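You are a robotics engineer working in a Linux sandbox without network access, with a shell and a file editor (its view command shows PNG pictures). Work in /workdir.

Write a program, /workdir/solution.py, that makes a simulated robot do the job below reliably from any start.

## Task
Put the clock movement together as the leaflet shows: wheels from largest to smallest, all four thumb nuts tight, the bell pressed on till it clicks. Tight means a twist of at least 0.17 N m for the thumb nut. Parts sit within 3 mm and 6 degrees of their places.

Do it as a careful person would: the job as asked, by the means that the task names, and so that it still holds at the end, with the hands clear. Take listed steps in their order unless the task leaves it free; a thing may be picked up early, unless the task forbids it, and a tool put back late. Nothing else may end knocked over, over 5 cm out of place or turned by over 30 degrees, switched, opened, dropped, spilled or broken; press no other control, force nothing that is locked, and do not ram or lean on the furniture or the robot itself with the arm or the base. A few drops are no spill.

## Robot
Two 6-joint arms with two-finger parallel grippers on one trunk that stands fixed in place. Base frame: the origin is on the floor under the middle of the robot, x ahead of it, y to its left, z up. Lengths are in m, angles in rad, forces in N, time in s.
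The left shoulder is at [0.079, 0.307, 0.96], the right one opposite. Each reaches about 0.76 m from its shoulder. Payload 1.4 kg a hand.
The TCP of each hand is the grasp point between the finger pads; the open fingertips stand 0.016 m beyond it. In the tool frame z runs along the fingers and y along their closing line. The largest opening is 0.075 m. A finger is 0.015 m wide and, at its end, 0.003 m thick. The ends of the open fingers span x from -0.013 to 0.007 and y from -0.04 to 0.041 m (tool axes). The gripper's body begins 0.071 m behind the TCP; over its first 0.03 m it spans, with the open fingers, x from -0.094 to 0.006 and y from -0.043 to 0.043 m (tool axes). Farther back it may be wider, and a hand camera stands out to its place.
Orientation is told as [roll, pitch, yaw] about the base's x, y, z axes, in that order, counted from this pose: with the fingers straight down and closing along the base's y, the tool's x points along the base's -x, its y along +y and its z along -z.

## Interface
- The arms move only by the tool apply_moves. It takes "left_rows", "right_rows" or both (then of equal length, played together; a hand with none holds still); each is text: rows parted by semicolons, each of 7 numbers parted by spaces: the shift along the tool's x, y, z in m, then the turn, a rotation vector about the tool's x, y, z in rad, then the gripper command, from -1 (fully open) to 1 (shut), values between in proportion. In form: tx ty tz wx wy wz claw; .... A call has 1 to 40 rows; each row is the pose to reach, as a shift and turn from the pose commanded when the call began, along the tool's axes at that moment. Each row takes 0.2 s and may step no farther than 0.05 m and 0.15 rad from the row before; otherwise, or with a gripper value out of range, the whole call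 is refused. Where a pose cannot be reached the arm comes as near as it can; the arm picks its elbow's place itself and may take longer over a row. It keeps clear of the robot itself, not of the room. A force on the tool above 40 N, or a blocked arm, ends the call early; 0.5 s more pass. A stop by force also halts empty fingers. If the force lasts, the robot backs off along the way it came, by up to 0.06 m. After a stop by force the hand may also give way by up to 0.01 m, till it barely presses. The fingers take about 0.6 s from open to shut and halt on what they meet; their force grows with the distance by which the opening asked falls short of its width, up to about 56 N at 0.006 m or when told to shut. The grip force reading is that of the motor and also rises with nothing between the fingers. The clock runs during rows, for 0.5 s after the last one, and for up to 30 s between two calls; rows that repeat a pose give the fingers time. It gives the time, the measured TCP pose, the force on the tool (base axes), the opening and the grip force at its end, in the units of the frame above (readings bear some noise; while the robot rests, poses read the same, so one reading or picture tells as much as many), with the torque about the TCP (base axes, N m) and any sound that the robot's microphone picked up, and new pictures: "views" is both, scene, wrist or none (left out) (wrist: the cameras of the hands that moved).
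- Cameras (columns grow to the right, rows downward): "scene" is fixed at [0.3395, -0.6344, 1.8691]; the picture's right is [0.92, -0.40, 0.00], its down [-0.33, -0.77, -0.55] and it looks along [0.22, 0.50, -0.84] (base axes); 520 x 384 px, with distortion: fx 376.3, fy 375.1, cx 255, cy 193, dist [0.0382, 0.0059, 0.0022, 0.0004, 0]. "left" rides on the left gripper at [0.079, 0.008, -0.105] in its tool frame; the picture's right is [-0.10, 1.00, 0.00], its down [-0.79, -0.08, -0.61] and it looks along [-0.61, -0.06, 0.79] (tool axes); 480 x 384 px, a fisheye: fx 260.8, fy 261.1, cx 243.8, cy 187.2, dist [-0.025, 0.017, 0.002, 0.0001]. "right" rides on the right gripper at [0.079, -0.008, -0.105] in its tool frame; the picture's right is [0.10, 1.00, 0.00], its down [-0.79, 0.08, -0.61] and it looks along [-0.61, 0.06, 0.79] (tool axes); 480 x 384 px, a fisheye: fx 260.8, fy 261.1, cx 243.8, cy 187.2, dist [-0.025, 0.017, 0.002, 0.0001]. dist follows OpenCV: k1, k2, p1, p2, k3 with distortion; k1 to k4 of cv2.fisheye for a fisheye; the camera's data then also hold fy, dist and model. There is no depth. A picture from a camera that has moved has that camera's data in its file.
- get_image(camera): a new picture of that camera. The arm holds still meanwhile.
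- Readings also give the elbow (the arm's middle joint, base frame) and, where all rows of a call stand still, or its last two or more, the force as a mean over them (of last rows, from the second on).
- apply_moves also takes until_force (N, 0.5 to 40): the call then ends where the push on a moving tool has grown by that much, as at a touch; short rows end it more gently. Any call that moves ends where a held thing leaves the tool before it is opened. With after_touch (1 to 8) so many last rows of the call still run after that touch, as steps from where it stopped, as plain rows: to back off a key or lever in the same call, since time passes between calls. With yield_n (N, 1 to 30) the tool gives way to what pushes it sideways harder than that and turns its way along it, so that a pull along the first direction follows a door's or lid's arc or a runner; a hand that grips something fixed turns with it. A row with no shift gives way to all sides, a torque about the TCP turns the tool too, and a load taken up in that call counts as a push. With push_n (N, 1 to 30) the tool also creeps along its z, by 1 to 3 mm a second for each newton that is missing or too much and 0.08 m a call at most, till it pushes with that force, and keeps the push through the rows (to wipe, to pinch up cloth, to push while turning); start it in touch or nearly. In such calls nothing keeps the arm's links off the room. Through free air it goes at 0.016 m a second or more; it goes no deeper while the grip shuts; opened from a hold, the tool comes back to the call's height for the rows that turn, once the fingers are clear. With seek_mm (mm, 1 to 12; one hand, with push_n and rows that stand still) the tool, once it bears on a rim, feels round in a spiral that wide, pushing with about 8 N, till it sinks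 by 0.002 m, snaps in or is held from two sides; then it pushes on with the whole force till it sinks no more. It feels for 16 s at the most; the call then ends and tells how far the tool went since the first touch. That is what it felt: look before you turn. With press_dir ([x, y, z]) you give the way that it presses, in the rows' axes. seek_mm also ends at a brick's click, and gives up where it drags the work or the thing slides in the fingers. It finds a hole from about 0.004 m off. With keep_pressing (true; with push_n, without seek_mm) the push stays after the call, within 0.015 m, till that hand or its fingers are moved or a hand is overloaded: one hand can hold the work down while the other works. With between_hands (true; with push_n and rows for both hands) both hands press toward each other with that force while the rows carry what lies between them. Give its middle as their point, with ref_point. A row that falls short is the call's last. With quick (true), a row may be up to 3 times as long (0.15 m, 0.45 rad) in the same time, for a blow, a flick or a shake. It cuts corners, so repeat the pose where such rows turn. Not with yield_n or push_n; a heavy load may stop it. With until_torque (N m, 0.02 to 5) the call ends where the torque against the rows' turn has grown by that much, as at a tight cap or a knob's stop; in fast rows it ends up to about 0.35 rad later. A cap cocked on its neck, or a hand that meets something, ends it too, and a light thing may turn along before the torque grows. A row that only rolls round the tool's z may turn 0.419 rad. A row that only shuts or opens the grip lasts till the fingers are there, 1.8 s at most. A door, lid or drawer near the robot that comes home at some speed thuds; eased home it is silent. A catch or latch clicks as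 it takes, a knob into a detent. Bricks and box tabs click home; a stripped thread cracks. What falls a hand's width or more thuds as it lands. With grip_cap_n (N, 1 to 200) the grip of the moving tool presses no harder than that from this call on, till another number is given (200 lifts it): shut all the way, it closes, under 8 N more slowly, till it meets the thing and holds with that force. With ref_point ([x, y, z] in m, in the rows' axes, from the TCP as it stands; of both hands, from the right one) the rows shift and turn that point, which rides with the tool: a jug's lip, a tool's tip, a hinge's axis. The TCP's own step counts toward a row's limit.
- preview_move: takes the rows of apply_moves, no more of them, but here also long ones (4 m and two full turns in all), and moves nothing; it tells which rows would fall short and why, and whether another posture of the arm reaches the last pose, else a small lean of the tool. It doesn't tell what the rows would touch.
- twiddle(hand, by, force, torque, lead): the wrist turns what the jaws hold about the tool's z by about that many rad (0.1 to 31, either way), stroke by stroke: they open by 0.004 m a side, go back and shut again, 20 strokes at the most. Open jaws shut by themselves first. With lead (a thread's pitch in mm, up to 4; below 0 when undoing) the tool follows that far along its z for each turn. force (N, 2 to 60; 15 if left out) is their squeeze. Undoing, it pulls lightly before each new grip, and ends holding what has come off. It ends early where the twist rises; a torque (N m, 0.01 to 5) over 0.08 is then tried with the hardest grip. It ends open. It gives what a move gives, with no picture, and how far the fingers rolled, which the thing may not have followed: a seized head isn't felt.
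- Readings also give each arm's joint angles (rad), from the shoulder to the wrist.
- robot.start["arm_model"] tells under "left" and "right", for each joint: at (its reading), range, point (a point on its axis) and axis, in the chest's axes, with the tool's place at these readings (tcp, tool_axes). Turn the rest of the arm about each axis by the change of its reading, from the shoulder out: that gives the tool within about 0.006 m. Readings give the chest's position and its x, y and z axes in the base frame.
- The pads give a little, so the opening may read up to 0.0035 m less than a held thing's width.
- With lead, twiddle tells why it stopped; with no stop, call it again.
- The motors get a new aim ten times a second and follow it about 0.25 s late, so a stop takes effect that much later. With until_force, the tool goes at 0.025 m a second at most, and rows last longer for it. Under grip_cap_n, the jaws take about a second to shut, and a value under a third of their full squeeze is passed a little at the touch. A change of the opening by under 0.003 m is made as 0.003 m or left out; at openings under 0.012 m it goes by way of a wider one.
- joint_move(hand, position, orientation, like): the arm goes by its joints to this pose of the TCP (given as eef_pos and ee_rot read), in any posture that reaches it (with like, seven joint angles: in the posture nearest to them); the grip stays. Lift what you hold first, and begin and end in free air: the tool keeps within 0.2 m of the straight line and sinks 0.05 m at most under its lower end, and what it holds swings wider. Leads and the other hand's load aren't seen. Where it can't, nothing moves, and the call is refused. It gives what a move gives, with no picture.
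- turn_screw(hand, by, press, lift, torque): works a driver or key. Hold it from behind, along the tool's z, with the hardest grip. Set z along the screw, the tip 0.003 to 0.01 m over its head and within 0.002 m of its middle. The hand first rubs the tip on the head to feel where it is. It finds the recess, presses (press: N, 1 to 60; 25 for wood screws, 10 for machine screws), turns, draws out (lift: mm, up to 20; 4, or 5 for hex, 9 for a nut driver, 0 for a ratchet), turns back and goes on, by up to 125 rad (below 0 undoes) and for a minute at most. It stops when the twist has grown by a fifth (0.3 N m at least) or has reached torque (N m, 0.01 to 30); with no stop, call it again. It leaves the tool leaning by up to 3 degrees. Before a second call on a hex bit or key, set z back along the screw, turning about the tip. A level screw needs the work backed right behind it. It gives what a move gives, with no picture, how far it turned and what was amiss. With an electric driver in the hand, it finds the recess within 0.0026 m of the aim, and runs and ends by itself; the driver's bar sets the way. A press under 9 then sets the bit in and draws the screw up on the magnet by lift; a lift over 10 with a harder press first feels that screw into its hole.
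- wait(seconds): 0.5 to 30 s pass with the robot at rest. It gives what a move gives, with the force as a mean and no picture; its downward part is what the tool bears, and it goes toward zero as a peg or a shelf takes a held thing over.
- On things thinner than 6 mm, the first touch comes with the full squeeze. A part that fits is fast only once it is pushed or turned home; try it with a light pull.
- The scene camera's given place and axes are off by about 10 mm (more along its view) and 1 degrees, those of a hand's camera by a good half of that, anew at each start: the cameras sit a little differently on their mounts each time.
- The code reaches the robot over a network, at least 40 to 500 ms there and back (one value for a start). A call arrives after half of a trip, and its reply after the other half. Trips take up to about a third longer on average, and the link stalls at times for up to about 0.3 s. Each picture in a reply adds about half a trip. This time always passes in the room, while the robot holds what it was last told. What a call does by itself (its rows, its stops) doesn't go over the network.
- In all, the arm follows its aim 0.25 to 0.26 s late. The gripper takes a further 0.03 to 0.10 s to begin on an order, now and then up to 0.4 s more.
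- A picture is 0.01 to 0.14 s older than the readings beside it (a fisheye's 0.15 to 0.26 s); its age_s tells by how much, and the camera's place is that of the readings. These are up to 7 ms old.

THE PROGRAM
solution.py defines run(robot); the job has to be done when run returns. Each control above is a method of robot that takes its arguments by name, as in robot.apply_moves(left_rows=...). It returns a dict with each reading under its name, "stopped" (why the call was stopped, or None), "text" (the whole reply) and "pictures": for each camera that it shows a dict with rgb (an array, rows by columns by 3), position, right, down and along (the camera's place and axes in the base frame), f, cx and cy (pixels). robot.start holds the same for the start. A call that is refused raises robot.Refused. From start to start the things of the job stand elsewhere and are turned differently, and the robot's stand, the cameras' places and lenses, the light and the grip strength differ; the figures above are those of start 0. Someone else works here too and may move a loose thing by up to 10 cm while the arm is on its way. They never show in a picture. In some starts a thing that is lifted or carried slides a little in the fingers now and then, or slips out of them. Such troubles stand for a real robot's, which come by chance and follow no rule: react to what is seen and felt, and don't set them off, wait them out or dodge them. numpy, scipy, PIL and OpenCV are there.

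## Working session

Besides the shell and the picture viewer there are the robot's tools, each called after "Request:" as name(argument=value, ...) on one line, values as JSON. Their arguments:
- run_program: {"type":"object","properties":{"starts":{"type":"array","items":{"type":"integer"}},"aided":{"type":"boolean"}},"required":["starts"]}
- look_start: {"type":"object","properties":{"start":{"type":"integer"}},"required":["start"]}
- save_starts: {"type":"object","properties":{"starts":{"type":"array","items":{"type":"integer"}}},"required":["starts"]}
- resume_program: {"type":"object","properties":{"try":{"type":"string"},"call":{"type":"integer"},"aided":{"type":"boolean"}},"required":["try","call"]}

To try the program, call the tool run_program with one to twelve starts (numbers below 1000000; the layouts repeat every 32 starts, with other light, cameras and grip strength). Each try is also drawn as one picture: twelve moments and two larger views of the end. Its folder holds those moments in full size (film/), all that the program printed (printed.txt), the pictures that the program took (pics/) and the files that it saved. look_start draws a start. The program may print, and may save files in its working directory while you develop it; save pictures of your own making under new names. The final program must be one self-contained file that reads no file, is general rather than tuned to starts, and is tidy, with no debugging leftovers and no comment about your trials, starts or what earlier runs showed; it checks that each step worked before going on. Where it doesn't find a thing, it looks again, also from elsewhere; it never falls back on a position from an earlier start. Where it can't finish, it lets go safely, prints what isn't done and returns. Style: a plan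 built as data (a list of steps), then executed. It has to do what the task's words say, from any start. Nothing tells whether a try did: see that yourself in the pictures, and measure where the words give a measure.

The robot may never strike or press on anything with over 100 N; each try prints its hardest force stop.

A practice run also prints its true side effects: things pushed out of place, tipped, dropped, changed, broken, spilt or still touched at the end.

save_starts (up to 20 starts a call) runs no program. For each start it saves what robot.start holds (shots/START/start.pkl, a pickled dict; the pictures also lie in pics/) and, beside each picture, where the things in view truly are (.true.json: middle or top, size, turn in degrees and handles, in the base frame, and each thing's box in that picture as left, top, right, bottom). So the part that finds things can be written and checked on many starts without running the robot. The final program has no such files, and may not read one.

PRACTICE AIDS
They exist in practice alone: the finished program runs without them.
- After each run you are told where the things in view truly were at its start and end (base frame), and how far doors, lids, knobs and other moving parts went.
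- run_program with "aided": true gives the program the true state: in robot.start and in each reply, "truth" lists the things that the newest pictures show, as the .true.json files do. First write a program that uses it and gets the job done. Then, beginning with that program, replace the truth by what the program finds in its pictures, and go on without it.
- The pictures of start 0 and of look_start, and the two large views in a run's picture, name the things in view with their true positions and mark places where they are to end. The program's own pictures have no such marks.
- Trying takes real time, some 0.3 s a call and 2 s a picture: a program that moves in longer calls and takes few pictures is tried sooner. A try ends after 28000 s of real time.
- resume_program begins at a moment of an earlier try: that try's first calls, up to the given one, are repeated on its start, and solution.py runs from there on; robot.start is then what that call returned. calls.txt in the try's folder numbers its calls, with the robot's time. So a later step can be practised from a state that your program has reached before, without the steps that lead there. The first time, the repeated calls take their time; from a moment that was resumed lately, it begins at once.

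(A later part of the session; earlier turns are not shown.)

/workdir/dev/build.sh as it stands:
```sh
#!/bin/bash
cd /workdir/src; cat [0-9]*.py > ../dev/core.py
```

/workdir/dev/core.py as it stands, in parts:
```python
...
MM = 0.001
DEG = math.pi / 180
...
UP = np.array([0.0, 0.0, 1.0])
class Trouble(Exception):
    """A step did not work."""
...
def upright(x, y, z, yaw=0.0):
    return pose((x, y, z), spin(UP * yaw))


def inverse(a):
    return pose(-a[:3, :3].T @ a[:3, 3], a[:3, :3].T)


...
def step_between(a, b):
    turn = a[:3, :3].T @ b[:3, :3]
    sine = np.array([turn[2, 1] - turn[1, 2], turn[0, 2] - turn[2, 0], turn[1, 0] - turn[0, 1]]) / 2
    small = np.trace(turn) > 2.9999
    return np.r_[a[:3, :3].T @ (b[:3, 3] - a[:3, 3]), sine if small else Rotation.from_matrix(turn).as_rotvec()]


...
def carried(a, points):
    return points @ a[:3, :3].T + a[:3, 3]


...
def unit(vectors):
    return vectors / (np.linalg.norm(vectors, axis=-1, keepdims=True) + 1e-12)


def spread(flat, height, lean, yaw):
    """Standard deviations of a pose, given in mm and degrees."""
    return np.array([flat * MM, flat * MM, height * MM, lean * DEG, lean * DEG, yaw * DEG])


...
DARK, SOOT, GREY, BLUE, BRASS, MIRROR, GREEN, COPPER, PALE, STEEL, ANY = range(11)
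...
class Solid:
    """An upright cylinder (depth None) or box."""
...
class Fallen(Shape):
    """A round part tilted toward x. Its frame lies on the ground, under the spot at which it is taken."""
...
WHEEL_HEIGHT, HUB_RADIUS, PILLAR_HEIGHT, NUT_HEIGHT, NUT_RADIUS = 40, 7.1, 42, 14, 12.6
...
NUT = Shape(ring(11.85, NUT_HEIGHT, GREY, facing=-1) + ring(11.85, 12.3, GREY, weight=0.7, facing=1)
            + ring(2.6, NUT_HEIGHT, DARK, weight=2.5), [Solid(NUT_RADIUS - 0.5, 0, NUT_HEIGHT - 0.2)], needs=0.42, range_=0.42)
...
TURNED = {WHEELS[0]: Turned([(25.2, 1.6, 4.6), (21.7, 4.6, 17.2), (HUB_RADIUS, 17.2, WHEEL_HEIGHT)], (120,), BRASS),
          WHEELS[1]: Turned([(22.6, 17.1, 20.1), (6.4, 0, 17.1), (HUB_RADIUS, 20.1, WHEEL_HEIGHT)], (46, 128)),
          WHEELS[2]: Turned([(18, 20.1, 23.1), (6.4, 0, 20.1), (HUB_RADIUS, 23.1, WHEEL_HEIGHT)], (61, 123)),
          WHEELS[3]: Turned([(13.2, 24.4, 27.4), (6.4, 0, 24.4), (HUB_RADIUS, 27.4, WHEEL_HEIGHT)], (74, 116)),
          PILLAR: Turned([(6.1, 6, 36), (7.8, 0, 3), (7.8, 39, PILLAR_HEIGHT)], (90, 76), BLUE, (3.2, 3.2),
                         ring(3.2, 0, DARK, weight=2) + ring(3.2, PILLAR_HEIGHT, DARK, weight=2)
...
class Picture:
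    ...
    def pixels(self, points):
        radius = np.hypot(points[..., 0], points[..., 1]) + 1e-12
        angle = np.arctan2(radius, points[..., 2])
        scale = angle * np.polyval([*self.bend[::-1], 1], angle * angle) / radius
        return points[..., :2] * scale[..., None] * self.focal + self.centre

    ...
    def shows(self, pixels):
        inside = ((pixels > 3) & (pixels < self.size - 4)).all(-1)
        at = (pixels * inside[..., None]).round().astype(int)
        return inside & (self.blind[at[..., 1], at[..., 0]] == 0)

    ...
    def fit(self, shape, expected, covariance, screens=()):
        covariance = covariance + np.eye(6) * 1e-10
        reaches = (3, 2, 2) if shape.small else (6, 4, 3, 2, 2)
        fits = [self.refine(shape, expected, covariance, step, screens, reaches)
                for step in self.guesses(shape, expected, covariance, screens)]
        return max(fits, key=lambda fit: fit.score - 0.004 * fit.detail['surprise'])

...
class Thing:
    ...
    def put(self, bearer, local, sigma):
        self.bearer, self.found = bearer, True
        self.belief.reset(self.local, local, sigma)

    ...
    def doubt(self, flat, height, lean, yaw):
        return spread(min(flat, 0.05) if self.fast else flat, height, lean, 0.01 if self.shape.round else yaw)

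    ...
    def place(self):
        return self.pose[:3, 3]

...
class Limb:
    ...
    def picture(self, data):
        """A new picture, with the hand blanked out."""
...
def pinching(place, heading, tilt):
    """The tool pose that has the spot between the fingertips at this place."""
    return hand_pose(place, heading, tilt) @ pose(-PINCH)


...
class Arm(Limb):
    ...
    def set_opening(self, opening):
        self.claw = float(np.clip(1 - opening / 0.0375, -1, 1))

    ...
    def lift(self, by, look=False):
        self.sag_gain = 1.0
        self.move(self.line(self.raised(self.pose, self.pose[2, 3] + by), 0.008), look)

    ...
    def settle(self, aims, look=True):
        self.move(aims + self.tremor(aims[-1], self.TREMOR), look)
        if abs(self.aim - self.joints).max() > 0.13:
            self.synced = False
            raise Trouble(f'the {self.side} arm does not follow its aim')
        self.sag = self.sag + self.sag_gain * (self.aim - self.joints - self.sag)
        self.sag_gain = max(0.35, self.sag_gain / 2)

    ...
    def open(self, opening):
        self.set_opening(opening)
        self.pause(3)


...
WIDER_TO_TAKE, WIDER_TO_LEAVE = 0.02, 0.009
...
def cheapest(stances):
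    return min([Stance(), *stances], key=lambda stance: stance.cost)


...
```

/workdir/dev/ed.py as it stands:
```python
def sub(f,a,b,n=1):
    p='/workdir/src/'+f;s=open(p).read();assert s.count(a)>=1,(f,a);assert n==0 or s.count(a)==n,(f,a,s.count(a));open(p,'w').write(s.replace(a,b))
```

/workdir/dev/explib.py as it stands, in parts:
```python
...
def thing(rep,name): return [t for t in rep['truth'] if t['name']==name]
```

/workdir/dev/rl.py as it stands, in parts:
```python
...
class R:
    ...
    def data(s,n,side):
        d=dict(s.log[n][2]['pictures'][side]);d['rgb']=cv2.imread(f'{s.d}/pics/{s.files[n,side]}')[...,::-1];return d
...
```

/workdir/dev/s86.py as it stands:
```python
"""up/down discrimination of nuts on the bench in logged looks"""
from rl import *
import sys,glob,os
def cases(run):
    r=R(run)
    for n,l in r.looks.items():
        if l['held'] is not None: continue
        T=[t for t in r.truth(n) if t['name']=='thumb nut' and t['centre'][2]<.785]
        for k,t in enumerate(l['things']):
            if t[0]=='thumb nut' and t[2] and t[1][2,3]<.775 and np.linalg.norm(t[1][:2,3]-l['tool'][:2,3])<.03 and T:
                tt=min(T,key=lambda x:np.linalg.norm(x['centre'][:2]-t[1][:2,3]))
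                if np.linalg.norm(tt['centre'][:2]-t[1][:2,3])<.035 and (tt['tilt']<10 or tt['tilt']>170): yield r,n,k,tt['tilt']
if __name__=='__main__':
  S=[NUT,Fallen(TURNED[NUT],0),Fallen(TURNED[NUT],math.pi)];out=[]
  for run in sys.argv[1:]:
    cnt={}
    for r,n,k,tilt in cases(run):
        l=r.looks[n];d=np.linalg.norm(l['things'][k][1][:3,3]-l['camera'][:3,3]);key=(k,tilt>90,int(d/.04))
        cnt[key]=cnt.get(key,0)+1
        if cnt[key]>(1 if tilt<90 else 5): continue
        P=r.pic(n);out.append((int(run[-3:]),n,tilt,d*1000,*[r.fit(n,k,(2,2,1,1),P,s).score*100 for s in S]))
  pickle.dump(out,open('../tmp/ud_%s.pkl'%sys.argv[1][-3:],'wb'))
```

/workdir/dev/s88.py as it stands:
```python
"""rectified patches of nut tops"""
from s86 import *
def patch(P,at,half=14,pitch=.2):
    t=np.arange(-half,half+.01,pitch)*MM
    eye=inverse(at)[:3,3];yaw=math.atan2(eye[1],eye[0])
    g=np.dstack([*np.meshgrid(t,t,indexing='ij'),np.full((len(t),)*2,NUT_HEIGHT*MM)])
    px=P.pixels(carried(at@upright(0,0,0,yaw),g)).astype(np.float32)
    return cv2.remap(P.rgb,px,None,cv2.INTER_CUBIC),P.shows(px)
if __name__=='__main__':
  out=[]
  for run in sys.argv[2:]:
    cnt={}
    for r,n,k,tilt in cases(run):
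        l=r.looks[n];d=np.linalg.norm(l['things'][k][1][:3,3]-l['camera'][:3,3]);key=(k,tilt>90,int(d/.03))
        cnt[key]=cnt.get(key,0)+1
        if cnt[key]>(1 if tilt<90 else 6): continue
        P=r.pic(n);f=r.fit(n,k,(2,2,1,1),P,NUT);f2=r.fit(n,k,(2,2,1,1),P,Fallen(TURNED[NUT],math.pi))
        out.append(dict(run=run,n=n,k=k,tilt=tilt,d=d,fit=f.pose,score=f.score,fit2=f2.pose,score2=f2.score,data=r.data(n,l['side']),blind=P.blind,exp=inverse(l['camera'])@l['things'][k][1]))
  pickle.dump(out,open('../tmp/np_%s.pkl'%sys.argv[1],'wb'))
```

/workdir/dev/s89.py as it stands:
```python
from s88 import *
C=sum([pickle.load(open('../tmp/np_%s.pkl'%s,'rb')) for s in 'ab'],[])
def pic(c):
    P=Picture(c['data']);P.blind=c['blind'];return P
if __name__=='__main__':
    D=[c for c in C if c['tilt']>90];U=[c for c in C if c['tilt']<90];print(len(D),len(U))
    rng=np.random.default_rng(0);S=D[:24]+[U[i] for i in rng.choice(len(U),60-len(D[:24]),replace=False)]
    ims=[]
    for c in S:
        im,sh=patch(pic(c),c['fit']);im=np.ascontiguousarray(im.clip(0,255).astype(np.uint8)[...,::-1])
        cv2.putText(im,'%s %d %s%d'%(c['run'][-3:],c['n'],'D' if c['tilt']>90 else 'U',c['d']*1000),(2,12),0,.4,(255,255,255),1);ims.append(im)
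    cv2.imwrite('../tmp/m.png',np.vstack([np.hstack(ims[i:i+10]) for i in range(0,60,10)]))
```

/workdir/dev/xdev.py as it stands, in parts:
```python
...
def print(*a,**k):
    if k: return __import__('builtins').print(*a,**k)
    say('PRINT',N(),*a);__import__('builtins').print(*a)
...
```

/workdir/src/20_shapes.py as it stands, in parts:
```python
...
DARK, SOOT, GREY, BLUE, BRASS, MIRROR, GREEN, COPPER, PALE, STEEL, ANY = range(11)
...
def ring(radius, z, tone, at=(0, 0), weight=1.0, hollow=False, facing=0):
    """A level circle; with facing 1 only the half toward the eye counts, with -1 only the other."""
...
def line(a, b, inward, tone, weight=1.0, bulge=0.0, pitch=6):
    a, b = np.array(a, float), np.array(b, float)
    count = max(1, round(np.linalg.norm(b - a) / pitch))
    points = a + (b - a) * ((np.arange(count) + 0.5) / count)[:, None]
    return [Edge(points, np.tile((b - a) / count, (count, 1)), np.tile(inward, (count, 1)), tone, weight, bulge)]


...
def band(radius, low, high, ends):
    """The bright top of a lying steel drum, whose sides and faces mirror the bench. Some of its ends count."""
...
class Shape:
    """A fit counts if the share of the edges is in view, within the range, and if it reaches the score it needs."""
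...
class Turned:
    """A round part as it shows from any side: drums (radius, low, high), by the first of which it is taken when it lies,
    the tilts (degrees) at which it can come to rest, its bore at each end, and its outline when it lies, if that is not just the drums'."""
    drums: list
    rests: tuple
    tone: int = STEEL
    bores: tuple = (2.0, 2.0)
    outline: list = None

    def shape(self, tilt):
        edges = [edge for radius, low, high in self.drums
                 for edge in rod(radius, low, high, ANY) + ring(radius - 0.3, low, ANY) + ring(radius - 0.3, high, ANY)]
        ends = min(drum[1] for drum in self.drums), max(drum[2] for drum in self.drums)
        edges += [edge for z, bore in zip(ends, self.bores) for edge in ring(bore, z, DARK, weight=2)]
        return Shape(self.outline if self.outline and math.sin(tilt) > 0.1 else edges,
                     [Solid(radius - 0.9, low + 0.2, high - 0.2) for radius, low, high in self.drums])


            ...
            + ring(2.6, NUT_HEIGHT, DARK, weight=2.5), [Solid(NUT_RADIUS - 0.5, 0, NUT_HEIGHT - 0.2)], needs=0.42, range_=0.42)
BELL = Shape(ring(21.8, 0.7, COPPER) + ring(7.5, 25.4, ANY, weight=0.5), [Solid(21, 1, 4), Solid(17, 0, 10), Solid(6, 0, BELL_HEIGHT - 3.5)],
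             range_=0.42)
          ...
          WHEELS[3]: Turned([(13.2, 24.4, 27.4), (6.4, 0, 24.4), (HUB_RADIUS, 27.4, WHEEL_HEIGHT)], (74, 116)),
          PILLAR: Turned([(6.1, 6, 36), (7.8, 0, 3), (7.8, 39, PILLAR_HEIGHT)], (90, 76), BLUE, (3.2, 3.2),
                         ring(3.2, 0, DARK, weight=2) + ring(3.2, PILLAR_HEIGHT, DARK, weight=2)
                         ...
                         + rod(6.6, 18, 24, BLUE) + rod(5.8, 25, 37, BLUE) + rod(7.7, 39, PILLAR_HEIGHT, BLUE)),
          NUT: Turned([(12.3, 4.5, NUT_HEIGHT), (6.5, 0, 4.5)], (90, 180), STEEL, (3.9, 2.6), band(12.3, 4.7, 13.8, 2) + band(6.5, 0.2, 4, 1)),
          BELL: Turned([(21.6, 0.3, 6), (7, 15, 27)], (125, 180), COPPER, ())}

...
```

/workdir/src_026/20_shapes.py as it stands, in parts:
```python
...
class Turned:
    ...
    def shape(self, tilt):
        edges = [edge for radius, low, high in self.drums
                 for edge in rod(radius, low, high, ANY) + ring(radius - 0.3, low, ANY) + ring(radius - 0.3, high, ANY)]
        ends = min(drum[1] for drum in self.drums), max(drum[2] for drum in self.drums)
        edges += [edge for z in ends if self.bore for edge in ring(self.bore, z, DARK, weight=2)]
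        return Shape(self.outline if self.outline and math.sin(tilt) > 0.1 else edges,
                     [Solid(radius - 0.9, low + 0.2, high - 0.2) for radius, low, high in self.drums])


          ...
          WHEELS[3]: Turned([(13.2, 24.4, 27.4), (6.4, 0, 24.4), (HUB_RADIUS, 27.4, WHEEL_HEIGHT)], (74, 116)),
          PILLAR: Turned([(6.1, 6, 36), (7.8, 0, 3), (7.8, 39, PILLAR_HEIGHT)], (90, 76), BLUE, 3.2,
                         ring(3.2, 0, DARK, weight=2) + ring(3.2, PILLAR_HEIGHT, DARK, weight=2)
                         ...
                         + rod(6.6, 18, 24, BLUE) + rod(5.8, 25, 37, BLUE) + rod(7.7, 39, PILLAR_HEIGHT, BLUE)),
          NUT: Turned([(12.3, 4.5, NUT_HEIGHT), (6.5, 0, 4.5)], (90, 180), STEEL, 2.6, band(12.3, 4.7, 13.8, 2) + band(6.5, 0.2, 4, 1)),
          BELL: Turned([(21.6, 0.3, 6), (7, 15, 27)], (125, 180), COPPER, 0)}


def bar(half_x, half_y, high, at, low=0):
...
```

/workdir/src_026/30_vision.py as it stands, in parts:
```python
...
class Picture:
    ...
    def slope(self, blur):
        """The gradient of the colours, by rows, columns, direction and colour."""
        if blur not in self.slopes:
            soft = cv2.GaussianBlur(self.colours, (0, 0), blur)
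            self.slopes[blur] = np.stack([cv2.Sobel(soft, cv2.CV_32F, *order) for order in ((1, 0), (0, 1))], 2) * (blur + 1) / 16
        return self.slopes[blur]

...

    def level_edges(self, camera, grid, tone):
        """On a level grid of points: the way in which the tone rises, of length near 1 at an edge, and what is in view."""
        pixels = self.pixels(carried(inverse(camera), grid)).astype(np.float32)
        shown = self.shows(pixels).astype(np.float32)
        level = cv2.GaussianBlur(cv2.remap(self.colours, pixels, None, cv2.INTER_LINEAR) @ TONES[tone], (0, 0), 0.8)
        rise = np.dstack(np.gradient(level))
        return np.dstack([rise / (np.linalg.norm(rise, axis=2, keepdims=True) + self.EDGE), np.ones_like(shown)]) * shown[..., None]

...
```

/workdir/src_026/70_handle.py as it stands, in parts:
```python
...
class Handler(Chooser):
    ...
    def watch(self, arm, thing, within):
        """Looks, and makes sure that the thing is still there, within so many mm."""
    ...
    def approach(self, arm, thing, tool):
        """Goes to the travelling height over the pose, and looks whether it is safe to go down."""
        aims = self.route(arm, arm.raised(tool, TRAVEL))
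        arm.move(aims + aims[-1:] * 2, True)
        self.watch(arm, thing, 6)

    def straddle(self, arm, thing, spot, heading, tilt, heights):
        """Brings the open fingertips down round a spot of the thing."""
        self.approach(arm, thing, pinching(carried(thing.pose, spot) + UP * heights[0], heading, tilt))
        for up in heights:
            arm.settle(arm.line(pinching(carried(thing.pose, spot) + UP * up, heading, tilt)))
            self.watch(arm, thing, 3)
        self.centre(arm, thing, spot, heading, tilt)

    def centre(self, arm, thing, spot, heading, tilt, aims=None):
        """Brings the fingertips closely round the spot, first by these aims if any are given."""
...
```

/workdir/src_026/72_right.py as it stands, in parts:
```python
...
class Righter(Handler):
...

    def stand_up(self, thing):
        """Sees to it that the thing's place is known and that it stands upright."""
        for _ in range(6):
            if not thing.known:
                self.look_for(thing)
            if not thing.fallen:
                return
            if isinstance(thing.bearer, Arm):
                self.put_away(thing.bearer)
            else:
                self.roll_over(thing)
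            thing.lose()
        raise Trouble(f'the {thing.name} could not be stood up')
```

```bash
cd /workdir/dev; cat > s90.py <<'EOF'
from s88 import *
r=R('026_start181');out=[]
for n in range(686,709):
    if n not in r.looks: continue
    l=r.looks[n];k=min((k for k,t in enumerate(l['things']) if t[0]=='thumb nut'),key=lambda k:np.linalg.norm(l['things'][k][1][:2,3]-[.359,.123]))
    P=r.pic(n);f=r.fit(n,k,(2,2,1,1),P,NUT);f2=r.fit(n,k,(2,2,1,1),P,Fallen(TURNED[NUT],math.pi));d=np.linalg.norm(l['things'][k][1][:3,3]-l['camera'][:3,3])
    out.append(dict(run='026_start181',n=n,k=k,tilt=180,d=d,fit=f.pose,score=f.score,fit2=f2.pose,score2=f2.score,data=r.data(n,l['side']),blind=P.blind,exp=inverse(l['camera'])@l['things'][k][1]))
pickle.dump(out,open('../tmp/np_c.pkl','wb'))
EOF
python s90.py; sed -i "s/for s in 'ab'/for s in 'abc'/" s89.py; cat > s91.py <<'EOF'
from s89 import *
D=[c for c in C if c['tilt']>90];U=[c for c in C if c['tilt']<90 and c['d']<.2]
S=D[:24]+U[:60:10];ims=[]
for c in S:
    im,sh=patch(pic(c),c['fit'],18,.16);im=np.ascontiguousarray(im.clip(0,255).astype(np.uint8)[...,::-1]);e=unit(inverse(c['fit'])[:3,3])
    cv2.putText(im,'%s %d %s%d v%.0f'%(c['run'][-3:],c['n'],'D' if c['tilt']>90 else 'U',c['d']*1000,math.acos(e[2])/DEG),(2,12),0,.45,(255,255,255),1);ims.append(im)
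W=6;ims+=[ims[0]*0]*(-len(ims)%W);cv2.imwrite('../tmp/m.png',np.vstack([np.hstack(ims[i:i+W]) for i in range(0,len(ims),W)]))
EOF
python s91.py
```

```text
(no output)
```

View /workdir/tmp/m.png

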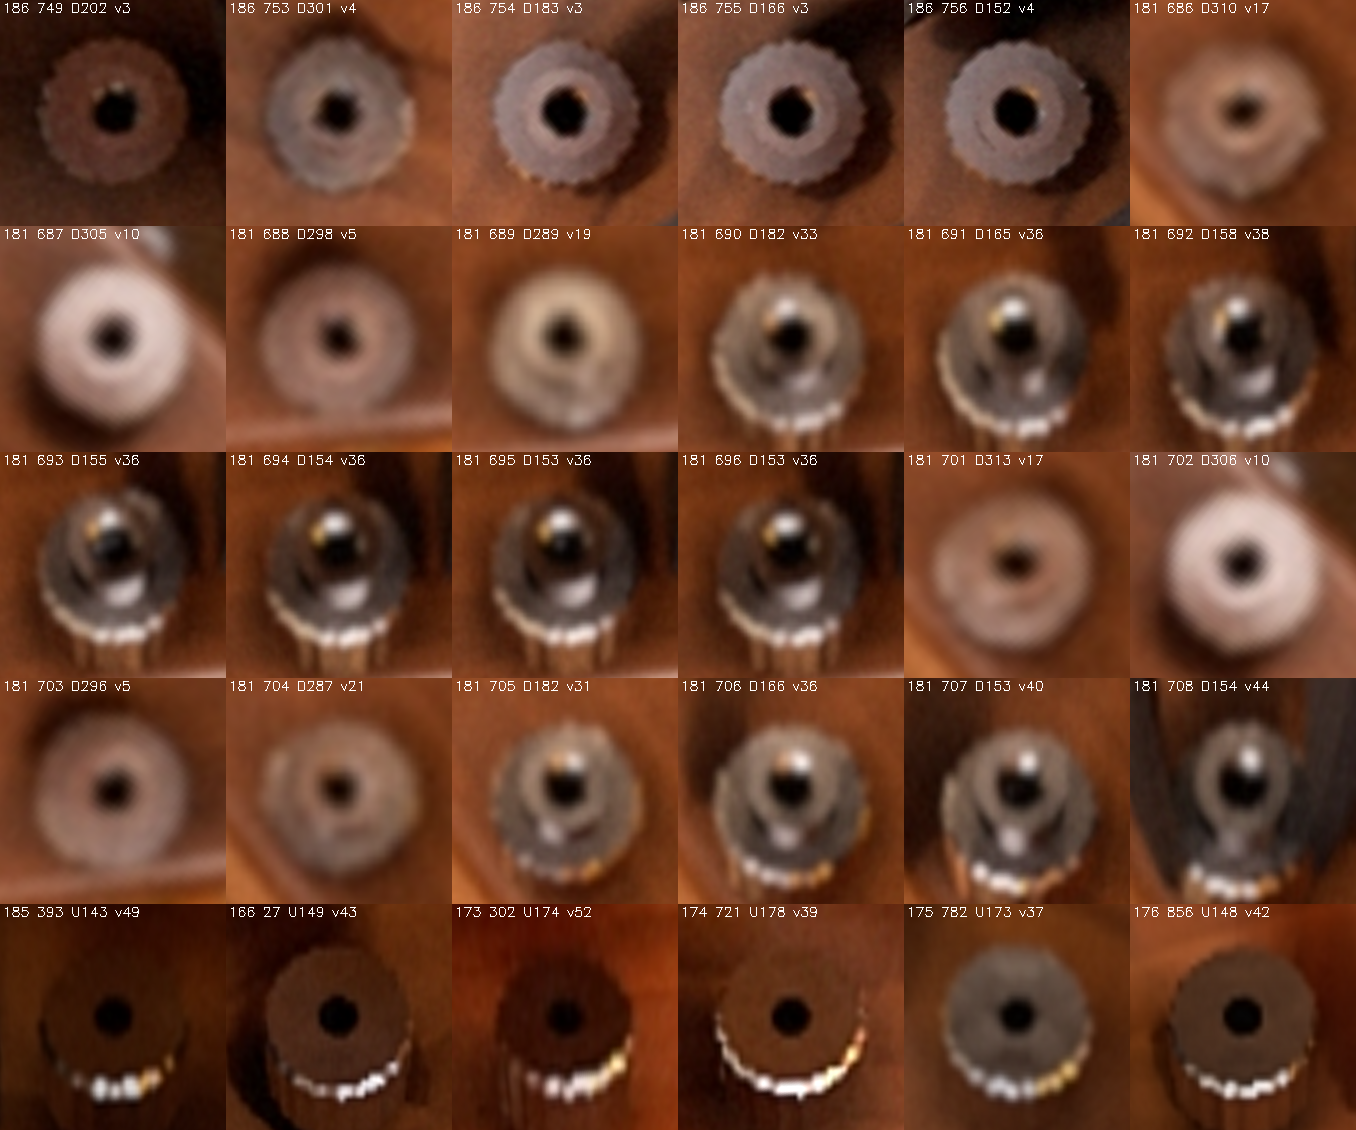

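```bash
cd /workdir/dev; cat > s92.py <<'EOF'
from s89 import *
def mottle(P,at,r0=4.0,r1=8.0):
    radii,angles=np.meshgrid(np.linspace(r0,r1,9)*MM,np.arange(48)*2*math.pi/48)
    g=np.c_[(radii*np.cos(angles)).ravel(),(radii*np.sin(angles)).ravel(),np.full(radii.size,NUT_HEIGHT*MM)]
    px=P.pixels(carried(at,g)).astype(np.float32);sh=P.shows(px)
    v=cv2.remap(P.colours,px[None],None,cv2.INTER_LINEAR)[0].mean(1)
    A=np.c_[g[:,:2]/MM,np.ones(len(g))];res=v-A@np.linalg.lstsq(A,v,rcond=None)[0]
    return res.std(),sh.mean(),res.max()
rows=[]
for c in C:
    e=unit(inverse(c['fit'])[:3,3]);v=math.acos(e[2])/DEG
    if c['d']<.2: rows.append((int(c['run'][-3:]),c['n'],c['tilt'],c['d']*1000,v,c['score']*100,*[x*100 for x in mottle(pic(c),c['fit'])],mottle(pic(c),c['fit'],4.5,7.5)[0]*100))
A=np.array(rows);print(A[A[:,2]>90]);U=A[A[:,2]<90];print(len(U));print(U[np.argsort(-U[:,6])][:16]);print(np.percentile(U[:,6:],[50,90],0))
EOF
python s92.py
```

```text
[[186.  754.  180.  183.4   3.1  82.8  10.5 100.   15.3   6.1]
 [186.  755.  180.  166.8   3.5  80.1  10.8 100.   14.6   5.5]
 [186.  756.  180.  152.7   3.6  76.7  10.1 100.   18.6   4.8]
 [181.  690.  180.  182.6  32.7  65.7  17.4 100.   58.   15.5]
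 [181.  691.  180.  165.6  36.3  71.7  20.8 100.   78.8  18.4]
 [181.  692.  180.  158.8  38.4  55.5  28.6 100.   86.5  26.6]
 [181.  693.  180.  155.6  35.8  67.4  40.4 100.   97.   40.6]
 [181.  694.  180.  154.2  36.2  61.7  42.7 100.  111.7  44.2]
 [181.  695.  180.  153.9  36.1  67.1  43.6 100.  117.   44.2]
 [181.  696.  180.  153.7  36.2  58.5  41.4 100.  109.1  43. ]
 [181.  705.  180.  182.5  31.1  63.7  14.5 100.   41.7  13.8]
 [181.  706.  180.  166.5  35.6  60.8  18.2 100.   60.3  16.7]
 [181.  707.  180.  153.8  40.5  49.4  21.3 100.   70.4  19. ]
 [181.  708.  180.  154.5  43.6  55.7  25.7 100.   70.3  22.1]]
102
[[173.  362.    0.  142.7  41.   82.2   9.4 100.   16.4   9.8]
 [173.  892.    0.  168.5  37.2  87.5   9.1 100.   18.9   9.1]
 [175.  782.    0.  173.7  37.3  88.    7.3 100.   14.2   6.9]
 [166.  701.    0.  143.2  40.9  86.    6.9 100.   14.9   7.1]
 [186.  353.    0.  147.7  67.3  64.4   6.8 100.   34.1   6. ]
 [185.  720.    0.  163.9  35.7  86.6   6.7 100.   14.    6.7]
 [173.  778.    0.  168.5  36.6  90.6   6.3 100.   13.9   6.2]
 [175.  927.    0.  173.4  37.8  86.    6.3 100.   16.1   5.8]
 [187.  577.    0.  165.7  62.5  75.6   6.2 100.   35.2   4.1]
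 [173.  891.    0.  184.4  32.5  88.6   6.2 100.   12.4   6. ]
 [187.   26.    0.  168.   38.6  78.6   5.9 100.   13.9   5.4]
 [166.  566.    0.  168.2  31.7  86.6   5.9 100.   12.    6.1]
 [186.  715.    0.  178.2  32.8  85.4   5.8 100.   10.9   5.5]
 [177.  516.    0.  180.3  31.2  78.7   5.7 100.   12.    5.3]
 [187.   25.    0.  188.   34.6  79.9   5.5 100.   11.9   4.5]
 [186.  351.    0.  165.3  55.7  75.3   5.4 100.   12.2   5.2]]
[[  4.2 100.    9.5   3.5]
 [  5.9 100.   14.1   5.5]]
```

```bash
cd /workdir/dev; cat ed.py; python - <<'EOF'
from ed import *
sub('20_shapes.py',"""BELL = Shape(ring(21.8""","""NUT_FACE = np.vstack([ring(radius, NUT_HEIGHT, ANY)[0].points for radius in np.linspace(4.3, 7.8, 12)]) * MM
BELL = Shape(ring(21.8""")
sub('30_vision.py',"""    def level_edges(self""","""    def mottle(self, points):
        \"\"\"By what share the brightness at these points strays from an even slope.\"\"\"
        pixels = self.pixels(points).astype(np.float32)
        values = cv2.remap(self.colours, pixels[None], None, cv2.INTER_LINEAR)[0].mean(1)
        plane = np.c_[pixels, np.ones(len(pixels))]
        return (values - plane @ np.linalg.lstsq(plane, values, rcond=None)[0]).std()

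    def level_edges(self""")
sub('70_handle.py',"""    def straddle(self, arm, thing, spot, heading, tilt, heights):
        \"\"\"Brings the open fingertips down round a spot of the thing.\"\"\"
        self.approach(arm, thing, pinching(carried(thing.pose, spot) + UP * heights[0], heading, tilt))
        for up in heights:
            arm.settle(arm.line(pinching(carried(thing.pose, spot) + UP * up, heading, tilt)))
            self.watch(arm, thing, 3)
        self.centre(arm, thing, spot, heading, tilt)
""","""    def descend(self, arm, thing, spot, heading, tilt, heights):
        \"\"\"Lowers the fingertips toward a spot of the thing, with a look from each of these heights.\"\"\"
        self.approach(arm, thing, pinching(carried(thing.pose, spot) + UP * heights[0], heading, tilt))
        for up in heights:
            arm.settle(arm.line(pinching(carried(thing.pose, spot) + UP * up, heading, tilt)))
            self.watch(arm, thing, 3)

    def straddle(self, arm, thing, spot, heading, tilt, heights):
        \"\"\"Brings the open fingertips down round a spot of the thing.\"\"\"
        self.descend(arm, thing, spot, heading, tilt, heights)
        self.centre(arm, thing, spot, heading, tilt)
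""")
sub('72_right.py',"""    def stand_up(self, thing):""","""    def inspect(self, nut):
        \"\"\"Finds out which way up a nut lies: from close by its top is plain, while its collar glints.\"\"\"
        level, nut.shape = nut.place[2], NUT
        stance = cheapest(self.stance(arm, nut, nut.pose, nut.pose, 0.01) for arm in self.arms)
        if stance.arm is None:
            self.missed.append(nut)
            raise Trouble('no hand can get near the thumb nut')
        arm = stance.arm
        arm.set_opening(nut.width + WIDER_TO_TAKE)
        self.descend(arm, nut, UP * nut.pinch, stance.take, stance.tilt, (0.035, 0.018, 0.009))
        look = self.look(arm, nut, nut.doubt(2, 0.2, 0.1, 0))
        if look.picture.mottle(carried(inverse(arm.camera) @ nut.pose, NUT_FACE)) > PLAIN:
            nut.shape = Fallen(TURNED[NUT], math.pi)
            nut.put(None, upright(*nut.place[:2], level), nut.doubt(2, 1, 0.5, 1))
        arm.lift(0.04)

    def stand_up(self, thing):""")
sub('72_right.py',"""            if not thing.fallen:
                return
""","""            if thing.dropped and thing.standing is NUT and not (thing.fallen and thing.shape.tilt < 3):
                self.inspect(thing)
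            if not thing.fallen:
                return
""")
sub('72_right.py',"""SKEWS =""","""PLAIN = 0.13
SKEWS =""")
EOF
./build.sh; cat > s93.py <<'EOF'
from s89 import *
rows=[]
for c in C:
    e=unit(inverse(c['fit'])[:3,3]);v=math.acos(e[2])/DEG
    if c['d']<.175: rows.append((int(c['run'][-3:]),c['n'],c['tilt'],c['d']*1000,v,c['score']*100,c['score2']*100,pic(c).mottle(carried(c['fit'],NUT_FACE))*100,pic(c).mottle(carried(c['exp'],NUT_FACE))*100))
A=np.array(rows);print(A[A[:,2]>90]);U=A[A[:,2]<90];print(len(U));print(U[np.argsort(-U[:,8])][:12]);print(np.percentile(U[:,7:],[50,90],0))
EOF
python s93.py
```

```text
def sub(f,a,b,n=1):
    p='/workdir/src/'+f;s=open(p).read();assert s.count(a)>=1,(f,a);assert n==0 or s.count(a)==n,(f,a,s.count(a));open(p,'w').write(s.replace(a,b))
[[186.  755.  180.  166.8   3.5  80.1  58.    6.6   6.3]
 [186.  756.  180.  152.7   3.6  76.7  53.6   6.    5.9]
 [181.  691.  180.  165.6  36.3  71.7  38.1  19.8  20.7]
 [181.  692.  180.  158.8  38.4  55.5  36.6  28.6  28. ]
 [181.  693.  180.  155.6  35.8  67.4  45.8  40.5  40.9]
 [181.  694.  180.  154.2  36.2  61.7  39.3  43.3  43.3]
 [181.  695.  180.  153.9  36.1  67.1  42.5  43.5  43.6]
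 [181.  696.  180.  153.7  36.2  58.5  40.4  41.9  41.7]
 [181.  706.  180.  166.5  35.6  60.8  44.4  18.3  18.5]
 [181.  707.  180.  153.8  40.5  49.4  36.9  21.   20.6]
 [181.  708.  180.  154.5  43.6  55.7  36.3  23.3  23.4]]
58
[[173.  362.    0.  142.7  41.   82.2  41.9   9.1   9.1]
 [173.  892.    0.  168.5  37.2  87.5  44.    9.    9. ]
 [166.  701.    0.  143.2  40.9  86.   40.1   7.1   7. ]
 [175.  782.    0.  173.7  37.3  88.   35.9   6.8   7. ]
 [185.  720.    0.  163.9  35.7  86.6  44.2   6.5   6.5]
 [175.  927.    0.  173.4  37.8  86.   45.1   6.2   6.2]
 [173.  778.    0.  168.5  36.6  90.6  40.6   6.1   6.1]
 [166.  566.    0.  168.2  31.7  86.6  45.9   6.    6. ]
 [187.   26.    0.  168.   38.6  78.6  41.5   5.8   5.7]
 [186.  353.    0.  147.7  67.3  64.4  42.2   5.5   5.6]
 [186.  351.    0.  165.3  55.7  75.3  41.7   5.2   5.2]
 [176.  734.    0.  149.   42.2  68.9  38.    5.1   5.1]]
[[3.9 3.9]
 [6.1 6.2]]
```

```bash
cd /workdir/dev; cat > s94.py <<'EOF'
from s89 import *
D=[c for c in C if c['tilt']>90]
def mk(edges):
    class T(Turned):
        def shape(s,tilt): return Shape(edges,[Solid(11.4,4.7,13.8),Solid(5.6,.2,4.3)])
    return Fallen(T(TURNED[NUT].drums,()),math.pi)
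V={'a':mk(ring(11.85,4.5,GREY,facing=-1)+ring(11.85,6.2,GREY,weight=.7,facing=1)+ring(3.0,0.8,DARK,weight=2.5)),
   'b':mk(ring(11.85,4.5,GREY,facing=-1)+ring(11.85,6.2,GREY,weight=.7,facing=1)+ring(3.3,0.3,DARK,weight=2.5)),
   'c':mk(ring(12,4.5,GREY,facing=-1)+ring(12,6.2,GREY,weight=.7,facing=1)+ring(2.8,1.2,DARK,weight=2.5)),
   'old':Fallen(TURNED[NUT],math.pi)}
for c in D:
    P=pic(c);row=[]
    for k,s in V.items():
        f=P.fit(s,c['exp'],np.diag(spread(2,2,1,1)**2));row.append('%s %.0f %s'%(k,f.score*100,step_between(c['fit'],f.pose)[:3]/MM))
    print(c['run'][-3:],c['n'],'%.0f'%(c['d']*1000),'NUT %.0f |'%(c['score']*100),' | '.join(row))
EOF
python s94.py
```

```text
186 749 203 NUT 74 | a 68 [0.3 0.  0.5] | b 67 [0.4 0.  0.2] | c 67 [ 0.5  0.2 -0.2] | old 60 [ 0.6 -0.1  0.8]
186 753 302 NUT 87 | a 84 [ 0.  -0.1  0.5] | b 83 [ 0.1 -0.1  0.4] | c 75 [ 0.1 -0.2  0.4] | old 68 [ 0.3 -0.3  0.2]
186 754 183 NUT 83 | a 82 [-0.1  0.2  0.9] | b 81 [-0.1  0.2  0.6] | c 76 [-0.1  0.3  0.4] | old 61 [0.1 0.3 1.5]
186 755 167 NUT 80 | a 76 [-0.1  0.2  1.3] | b 76 [-0.1  0.3  1. ] | c 81 [-0.1  0.3  0.5] | old 58 [-0.   0.3  1.5]
186 756 153 NUT 77 | a 78 [-0.1  0.2  1.5] | b 77 [-0.1  0.2  1.1] | c 74 [-0.1  0.3  0.8] | old 54 [-0.   0.3  1.6]
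181 686 310 NUT 81 | a 80 [0.2 0.4 0.6] | b 77 [0.2 0.4 0.5] | c 75 [0.2 0.5 0.8] | old 55 [ 0.2  1.  -0. ]
181 687 305 NUT 83 | a 74 [ 0.1 -0.1  1. ] | b 72 [ 0.1 -0.1  0.9] | c 61 [ 0.1 -0.2  1.1] | old 56 [-0.1 -0.3 -0.2]
181 688 299 NUT 90 | a 79 [0.2 0.  0.3] | b 78 [0.3 0.  0.2] | c 75 [0.5 0.  0.4] | old 48 [0.8 0.1 0.4]
181 689 290 NUT 80 | a 84 [ 0.2 -0.1  1.2] | b 82 [ 0.1 -0.2  1. ] | c 82 [ 0.2 -0.2  1.3] | old 56 [-0.2 -0.   0.2]
181 690 183 NUT 66 | a 71 [-1.4  0.4  3.8] | b 54 [-1.4  0.5  4. ] | c 73 [-1.5  0.5  4.2] | old 45 [-2.1  0.7  4. ]
181 691 166 NUT 72 | a 61 [-2.2  0.6  4.7] | b 51 [-2.   0.7  4.4] | c 60 [-2.   0.7  4.9] | old 38 [-2.6  0.6  3.5]
181 692 159 NUT 55 | a 67 [-2.4  0.5  4.7] | b 60 [-2.5  0.6  4.8] | c 74 [-2.2  0.4  4.2] | old 37 [-0.3  0.   3.9]
181 693 156 NUT 67 | a 67 [1.5 0.  2.4] | b 63 [1.7 0.1 1.7] | c 63 [ 1.8 -0.   2.2] | old 46 [ 2.2 -0.2 -0.3]
181 694 154 NUT 62 | a 59 [1.5 0.1 1.3] | b 50 [1.9 0.2 0.5] | c 61 [ 1.7 -0.1  1.8] | old 39 [ 2.8  0.1 -2.3]
181 695 154 NUT 67 | a 69 [1.6 0.  2. ] | b 58 [1.9 0.1 1.1] | c 62 [ 1.8 -0.1  2.1] | old 42 [ 2.3  0.  -1. ]
181 696 154 NUT 58 | a 60 [1.5 0.1 1.4] | b 51 [1.6 0.2 1.5] | c 65 [ 1.7 -0.   1.9] | old 40 [ 2.6  0.3 -1.9]
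181 701 314 NUT 81 | a 81 [0.1 0.3 0.8] | b 79 [0.1 0.3 0.7] | c 73 [0.2 0.4 0.9] | old 48 [ 0.5  1.  -0.5]
181 702 306 NUT 82 | a 73 [0.1 0.  1.2] | b 72 [0.2 0.  1.1] | c 61 [0.3 0.1 1.3] | old 58 [0.  0.  0.1]
181 703 297 NUT 82 | a 64 [0.2 0.  0.4] | b 61 [0.2 0.  0.4] | c 60 [0.5 0.1 0.7] | old 51 [ 1.2  0.1 -0.2]
181 704 288 NUT 81 | a 74 [0.6 0.4 0.5] | b 68 [0.7 0.3 0.4] | c 68 [1.  0.4 0.7] | old 51 [0.7 0.8 0.6]
181 705 183 NUT 64 | a 74 [ 0.  -0.2  2.3] | b 65 [ 0.1 -0.1  2.1] | c 75 [ 0.1 -0.1  2.4] | old 44 [ 0.1 -0.   1.6]
181 706 166 NUT 61 | a 71 [-1.2 -1.3  4.3] | b 63 [-1.1 -1.1  4.3] | c 75 [-1.2 -1.1  4.4] | old 44 [-0.8 -1.   3.2]
181 707 154 NUT 49 | a 70 [-1.8 -2.6  5.1] | b 65 [-1.5 -2.3  4.5] | c 63 [-1.6 -2.4  4.9] | old 37 [-0.2 -0.6 -0. ]
181 708 155 NUT 56 | a 46 [-1.2 -0.7  2.3] | b 43 [-0.8 -0.6  1.8] | c 34 [-0.3 -0.5  3.5] | old 36 [-1.  -0.9  1. ]
```

```bash
cd /workdir/dev; python - <<'EOF'
from ed import *
sub('20_shapes.py',"""    the tilts (degrees) at which it can come to rest, its bore at each end, and its outline when it lies, if that is not just the drums'.\"\"\"
    drums: list
    rests: tuple
    tone: int = STEEL
    bores: tuple = (2.0, 2.0)
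    outline: list = None
""","""    the tilts (degrees) at which it can come to rest, its bore, and its edges when it lies on its side or on its head,
    where these are not just the drums'.\"\"\"
    drums: list
    rests: tuple
    tone: int = STEEL
    bore: float = 2.0
    on_side: list = None
    on_head: list = None
""")
sub('20_shapes.py',"""        edges += [edge for z, bore in zip(ends, self.bores) for edge in ring(bore, z, DARK, weight=2)]
        return Shape(self.outline if self.outline and math.sin(tilt) > 0.1 else edges,
                     [Solid(radius - 0.9, low + 0.2, high - 0.2) for radius, low, high in self.drums])
""","""        edges += [edge for z in ends if self.bore for edge in ring(self.bore, z, DARK, weight=2)]
        own = self.on_side if math.sin(tilt) > 0.1 else self.on_head if tilt > 3 else None
        return Shape(own or edges, [Solid(radius - 0.9, low + 0.2, high - 0.2) for radius, low, high in self.drums])
""")
sub('20_shapes.py',"BLUE, (3.2, 3.2),","BLUE, 3.2,")
sub('20_shapes.py',"""STEEL, (3.9, 2.6), band(12.3, 4.7, 13.8, 2) + band(6.5, 0.2, 4, 1)),""","""STEEL, 2.6,
                      band(12.3, 4.7, 13.8, 2) + band(6.5, 0.2, 4, 1),
                      ring(11.85, 4.5, GREY, facing=-1) + ring(11.85, 6.2, GREY, weight=0.7, facing=1)
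                      + ring(3, 0.8, DARK, weight=2.5)),""")
sub('20_shapes.py',"COPPER, ())}","COPPER, 0)}")
EOF
./build.sh; diff ../src_026/20_shapes.py ../src/20_shapes.py; grep -n "looks\b" rp.py | head; cat s70.py | head -60
```

```text
165c165,166
<     the tilts (degrees) at which it can come to rest, and its outline when it lies, if that is not just the drums'."""
---
>     the tilts (degrees) at which it can come to rest, its bore, and its edges when it lies on its side or on its head,
>     where these are not just the drums'."""
170c171,172
<     outline: list = None
---
>     on_side: list = None
>     on_head: list = None
177,178c179,180
<         return Shape(self.outline if self.outline and math.sin(tilt) > 0.1 else edges,
<                      [Solid(radius - 0.9, low + 0.2, high - 0.2) for radius, low, high in self.drums])
---
>         own = self.on_side if math.sin(tilt) > 0.1 else self.on_head if tilt > 3 else None
>         return Shape(own or edges, [Solid(radius - 0.9, low + 0.2, high - 0.2) for radius, low, high in self.drums])
267a270
> NUT_FACE = np.vstack([ring(radius, NUT_HEIGHT, ANY)[0].points for radius in np.linspace(4.3, 7.8, 12)]) * MM
285c288,291
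<           NUT: Turned([(12.3, 4.5, NUT_HEIGHT), (6.5, 0, 4.5)], (90, 180), STEEL, 2.6, band(12.3, 4.7, 13.8, 2) + band(6.5, 0.2, 4, 1)),
---
>           NUT: Turned([(12.3, 4.5, NUT_HEIGHT), (6.5, 0, 4.5)], (90, 180), STEEL, 2.6,
>                       band(12.3, 4.7, 13.8, 2) + band(6.5, 0.2, 4, 1),
>                       ring(11.85, 4.5, GREY, facing=-1) + ring(11.85, 6.2, GREY, weight=0.7, facing=1)
>                       + ring(3, 0.8, DARK, weight=2.5)),
1:"""replay the looks of a step through the present filter; compare held thing with the truth"""
15:    l=r.looks[n];arm=getattr(job,l['side']);m=n
28:        if k in steps: yield k,st,[n for n in r.looks if st['n']<n<=end]
31:    first=[n for n in ns if r.looks[n]['held'] is not None][0];th=job.things[r.looks[first]['held']]
34:        if r.looks[n]['held'] is None:
"""collect the cases of look_for with the truth"""
from rl import *
import glob,os,re
C=[]
for d in sorted(glob.glob('/workdir/runs/02[0-9]_*')):
    run=os.path.basename(d)
    try: r=R(run)
    except Exception as e: continue
    step=None;seen=[]
    for line in open(d+'/log.txt'):
        if line.startswith('STEP'): step=int(line.split()[1])
        if line.startswith('  LOOKFOR'):
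            n=int(line.split()[1]);name=' '.join(line.split()[2:])
            if SH[name] not in TURNED: continue
            ns=[i for i in range(n+1,min(n+7,len(r.log))) if r.log[i][0]=='apply_moves' and r.log[i][2].get('pictures')][:3]
            T={}
            for i in ns:
                for t in r.truth(i):
                    if t['name']==NM.get(name,name) and 'centre' in t and t['tilt']>12 and t['centre'][2]>.7: T[tuple(np.round(t['centre'],2))]=t
            for key,t in T.items():
                if key not in seen:
                    seen.append(key);C.append((run,step,n,ns,name,t['centre'],t['tilt']));print(len(C)-1,run[2:3]+run[9:],step,n,name[:5],(np.array(t['centre'])/MM).astype(int),t['tilt'],end=' | ')
pickle.dump(C,open('../tmp/cases.pkl','wb'))
```

```bash
cd /workdir; for s in 173 174 187 175 182; do echo == $s; grep -n "PRINT\|!!" runs/026_start$s/log.txt | cut -c1-260; done
```

```text
== 173
230:PRINT 319 Trouble with "screw thumb nut 1 tight": the fingers did not close on the thumb nut as they should
241:  !! 333 apply_moves stopped in row 10 (right hand): the arm was blocked (hand on something outside); the commanded pose is now the measured one None
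242:PRINT 333 Trouble with "screw thumb nut 1 tight": the right arm was stopped (stopped in row 10 (right hand): the arm was blocked (hand on something outside); the commanded pose is now the measured one)
267:  !! 364 apply_moves stopped in row 5 (left hand): the held thing left the tool; the commanded pose is now the measured one None
268:PRINT 364 Trouble with "screw thumb nut 1 tight": the left arm was stopped (stopped in row 5 (left hand): the held thing left the tool; the commanded pose is now the measured one)
357:  !! 489 apply_moves stopped in row 7 (left hand): the torque grew by the amount asked; the commanded pose is now the measured one None
382:  !! 531 apply_moves stopped in row 6 (right hand): the held thing left the tool; the commanded pose is now the measured one thud
383:PRINT 531 Trouble with "screw thumb nut 2 tight": the right arm was stopped (stopped in row 6 (right hand): the held thing left the tool; the commanded pose is now the measured one)
512:  !! 712 apply_moves stopped in row 23 (right hand): the torque grew by the amount asked; the commanded pose is now the measured one None
611:  !! 859 apply_moves stopped in row 8 (left hand): the torque grew by the amount asked; the commanded pose is now the measured one None
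710:  !! 1015 apply_moves stopped in row 22 (left hand): the torque grew by the amount asked; the commanded pose is now the measured one None
759:  !! 1088 apply_moves None snap
761:PRINT 1092 The clock movement is put together.
== 174
254:PRINT 377 Trouble with "put the front plate on": the back plate is not where it was
259:  !! 424 apply_moves stopped in row 6 (right hand): the held thing left the tool; the commanded pose is now the measured one None
260:PRINT 424 Trouble with "put the front plate on": the right arm was stopped (stopped in row 6 (right hand): the held thing left the tool; the commanded pose is now the measured one)
297:PRINT 478 Trouble with "screw thumb nut 1 tight": the thumb nut is not where it was
403:  !! 643 apply_moves stopped in row 3 (left hand): the torque grew by the amount asked; the commanded pose is now the measured one None
412:PRINT 662 Trouble with "screw thumb nut 1 tight": the left arm does not follow its aim
422:  !! 674 apply_moves stopped in row 2 (left hand): the torque grew by the amount asked; the commanded pose is now the measured one None
521:  !! 823 apply_moves stopped in row 21 (right hand): the torque grew by the amount asked; the commanded pose is now the measured one None
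614:  !! 947 apply_moves stopped in row 21 (left hand): the torque grew by the amount asked; the commanded pose is now the measured one None
705:  !! 1061 apply_moves stopped in row 19 (right hand): the torque grew by the amount asked; the commanded pose is now the measured one None
755:  !! 1141 apply_moves None snap
757:PRINT 1145 The clock movement is put together.
== 187
19:  !! 31 apply_moves stopped in row 7 (right hand): the held thing left the tool; the commanded pose is now the measured one thud
20:PRINT 31 Trouble with "bring the back plate within reach": the right arm was stopped (stopped in row 7 (right hand): the held thing left the tool; the commanded pose is now the measured one)
200:  !! 271 apply_moves stopped in row 6 (left hand): the force on the tool passed its limit at 40 N (the readings are from after the stop); the commanded pose is now the measured one None
201:PRINT 271 Trouble with "put the spring barrel on its pin": the left arm was stopped (stopped in row 6 (left hand): the force on the tool passed its limit at 40 N (the readings are from after the stop); the commanded pose is now the measured one)
524:  !! 802 apply_moves stopped in row 9 (right hand): the torque grew by the amount asked; the commanded pose is now the measured one None
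617:  !! 929 apply_moves stopped in row 19 (right hand): the torque grew by the amount asked; the commanded pose is now the measured one None
712:  !! 1065 apply_moves stopped in row 10 (right hand): the torque grew by the amount asked; the commanded pose is now the measured one None
803:  !! 1179 apply_moves stopped in row 23 (right hand): the torque grew by the amount asked; the commanded pose is now the measured one None
861:  !! 1280 apply_moves None snap
863:PRINT 1284 The clock movement is put together.
== 175
147:PRINT 186 Trouble with "put the small wheel on its pin": the small wheel does not sit on its seat
403:  !! 574 apply_moves stopped in row 11 (right hand): the torque grew by the amount asked; the commanded pose is now the measured one None
507:  !! 746 apply_moves stopped in row 23 (left hand): the torque grew by the amount asked; the commanded pose is now the measured one None
604:  !! 897 apply_moves stopped in row 6 (left hand): the torque grew by the amount asked; the commanded pose is now the measured one None
696:  !! 1011 apply_moves stopped in row 9 (left hand): the torque grew by the amount asked; the commanded pose is now the measured one None
758:  !! 1121 apply_moves None snap
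760:PRINT 1125 The clock movement is put together.
== 182
338:  !! 533 apply_moves stopped in row 11 (right hand): the torque grew by the amount asked; the commanded pose is now the measured one None
376:PRINT 593 Trouble with "screw thumb nut 2 tight": the fingers did not get round the thumb nut
460:  !! 707 apply_moves stopped in row 7 (left hand): the torque grew by the amount asked; the commanded pose is now the measured one None
562:  !! 888 apply_moves stopped in row 21 (left hand): the torque grew by the amount asked; the commanded pose is now the measured one None
654:  !! 1014 apply_moves stopped in row 22 (left hand): the torque grew by the amount asked; the commanded pose is now the measured one None
703:  !! 1088 apply_moves None snap
705:PRINT 1092 The clock movement is put together.
```

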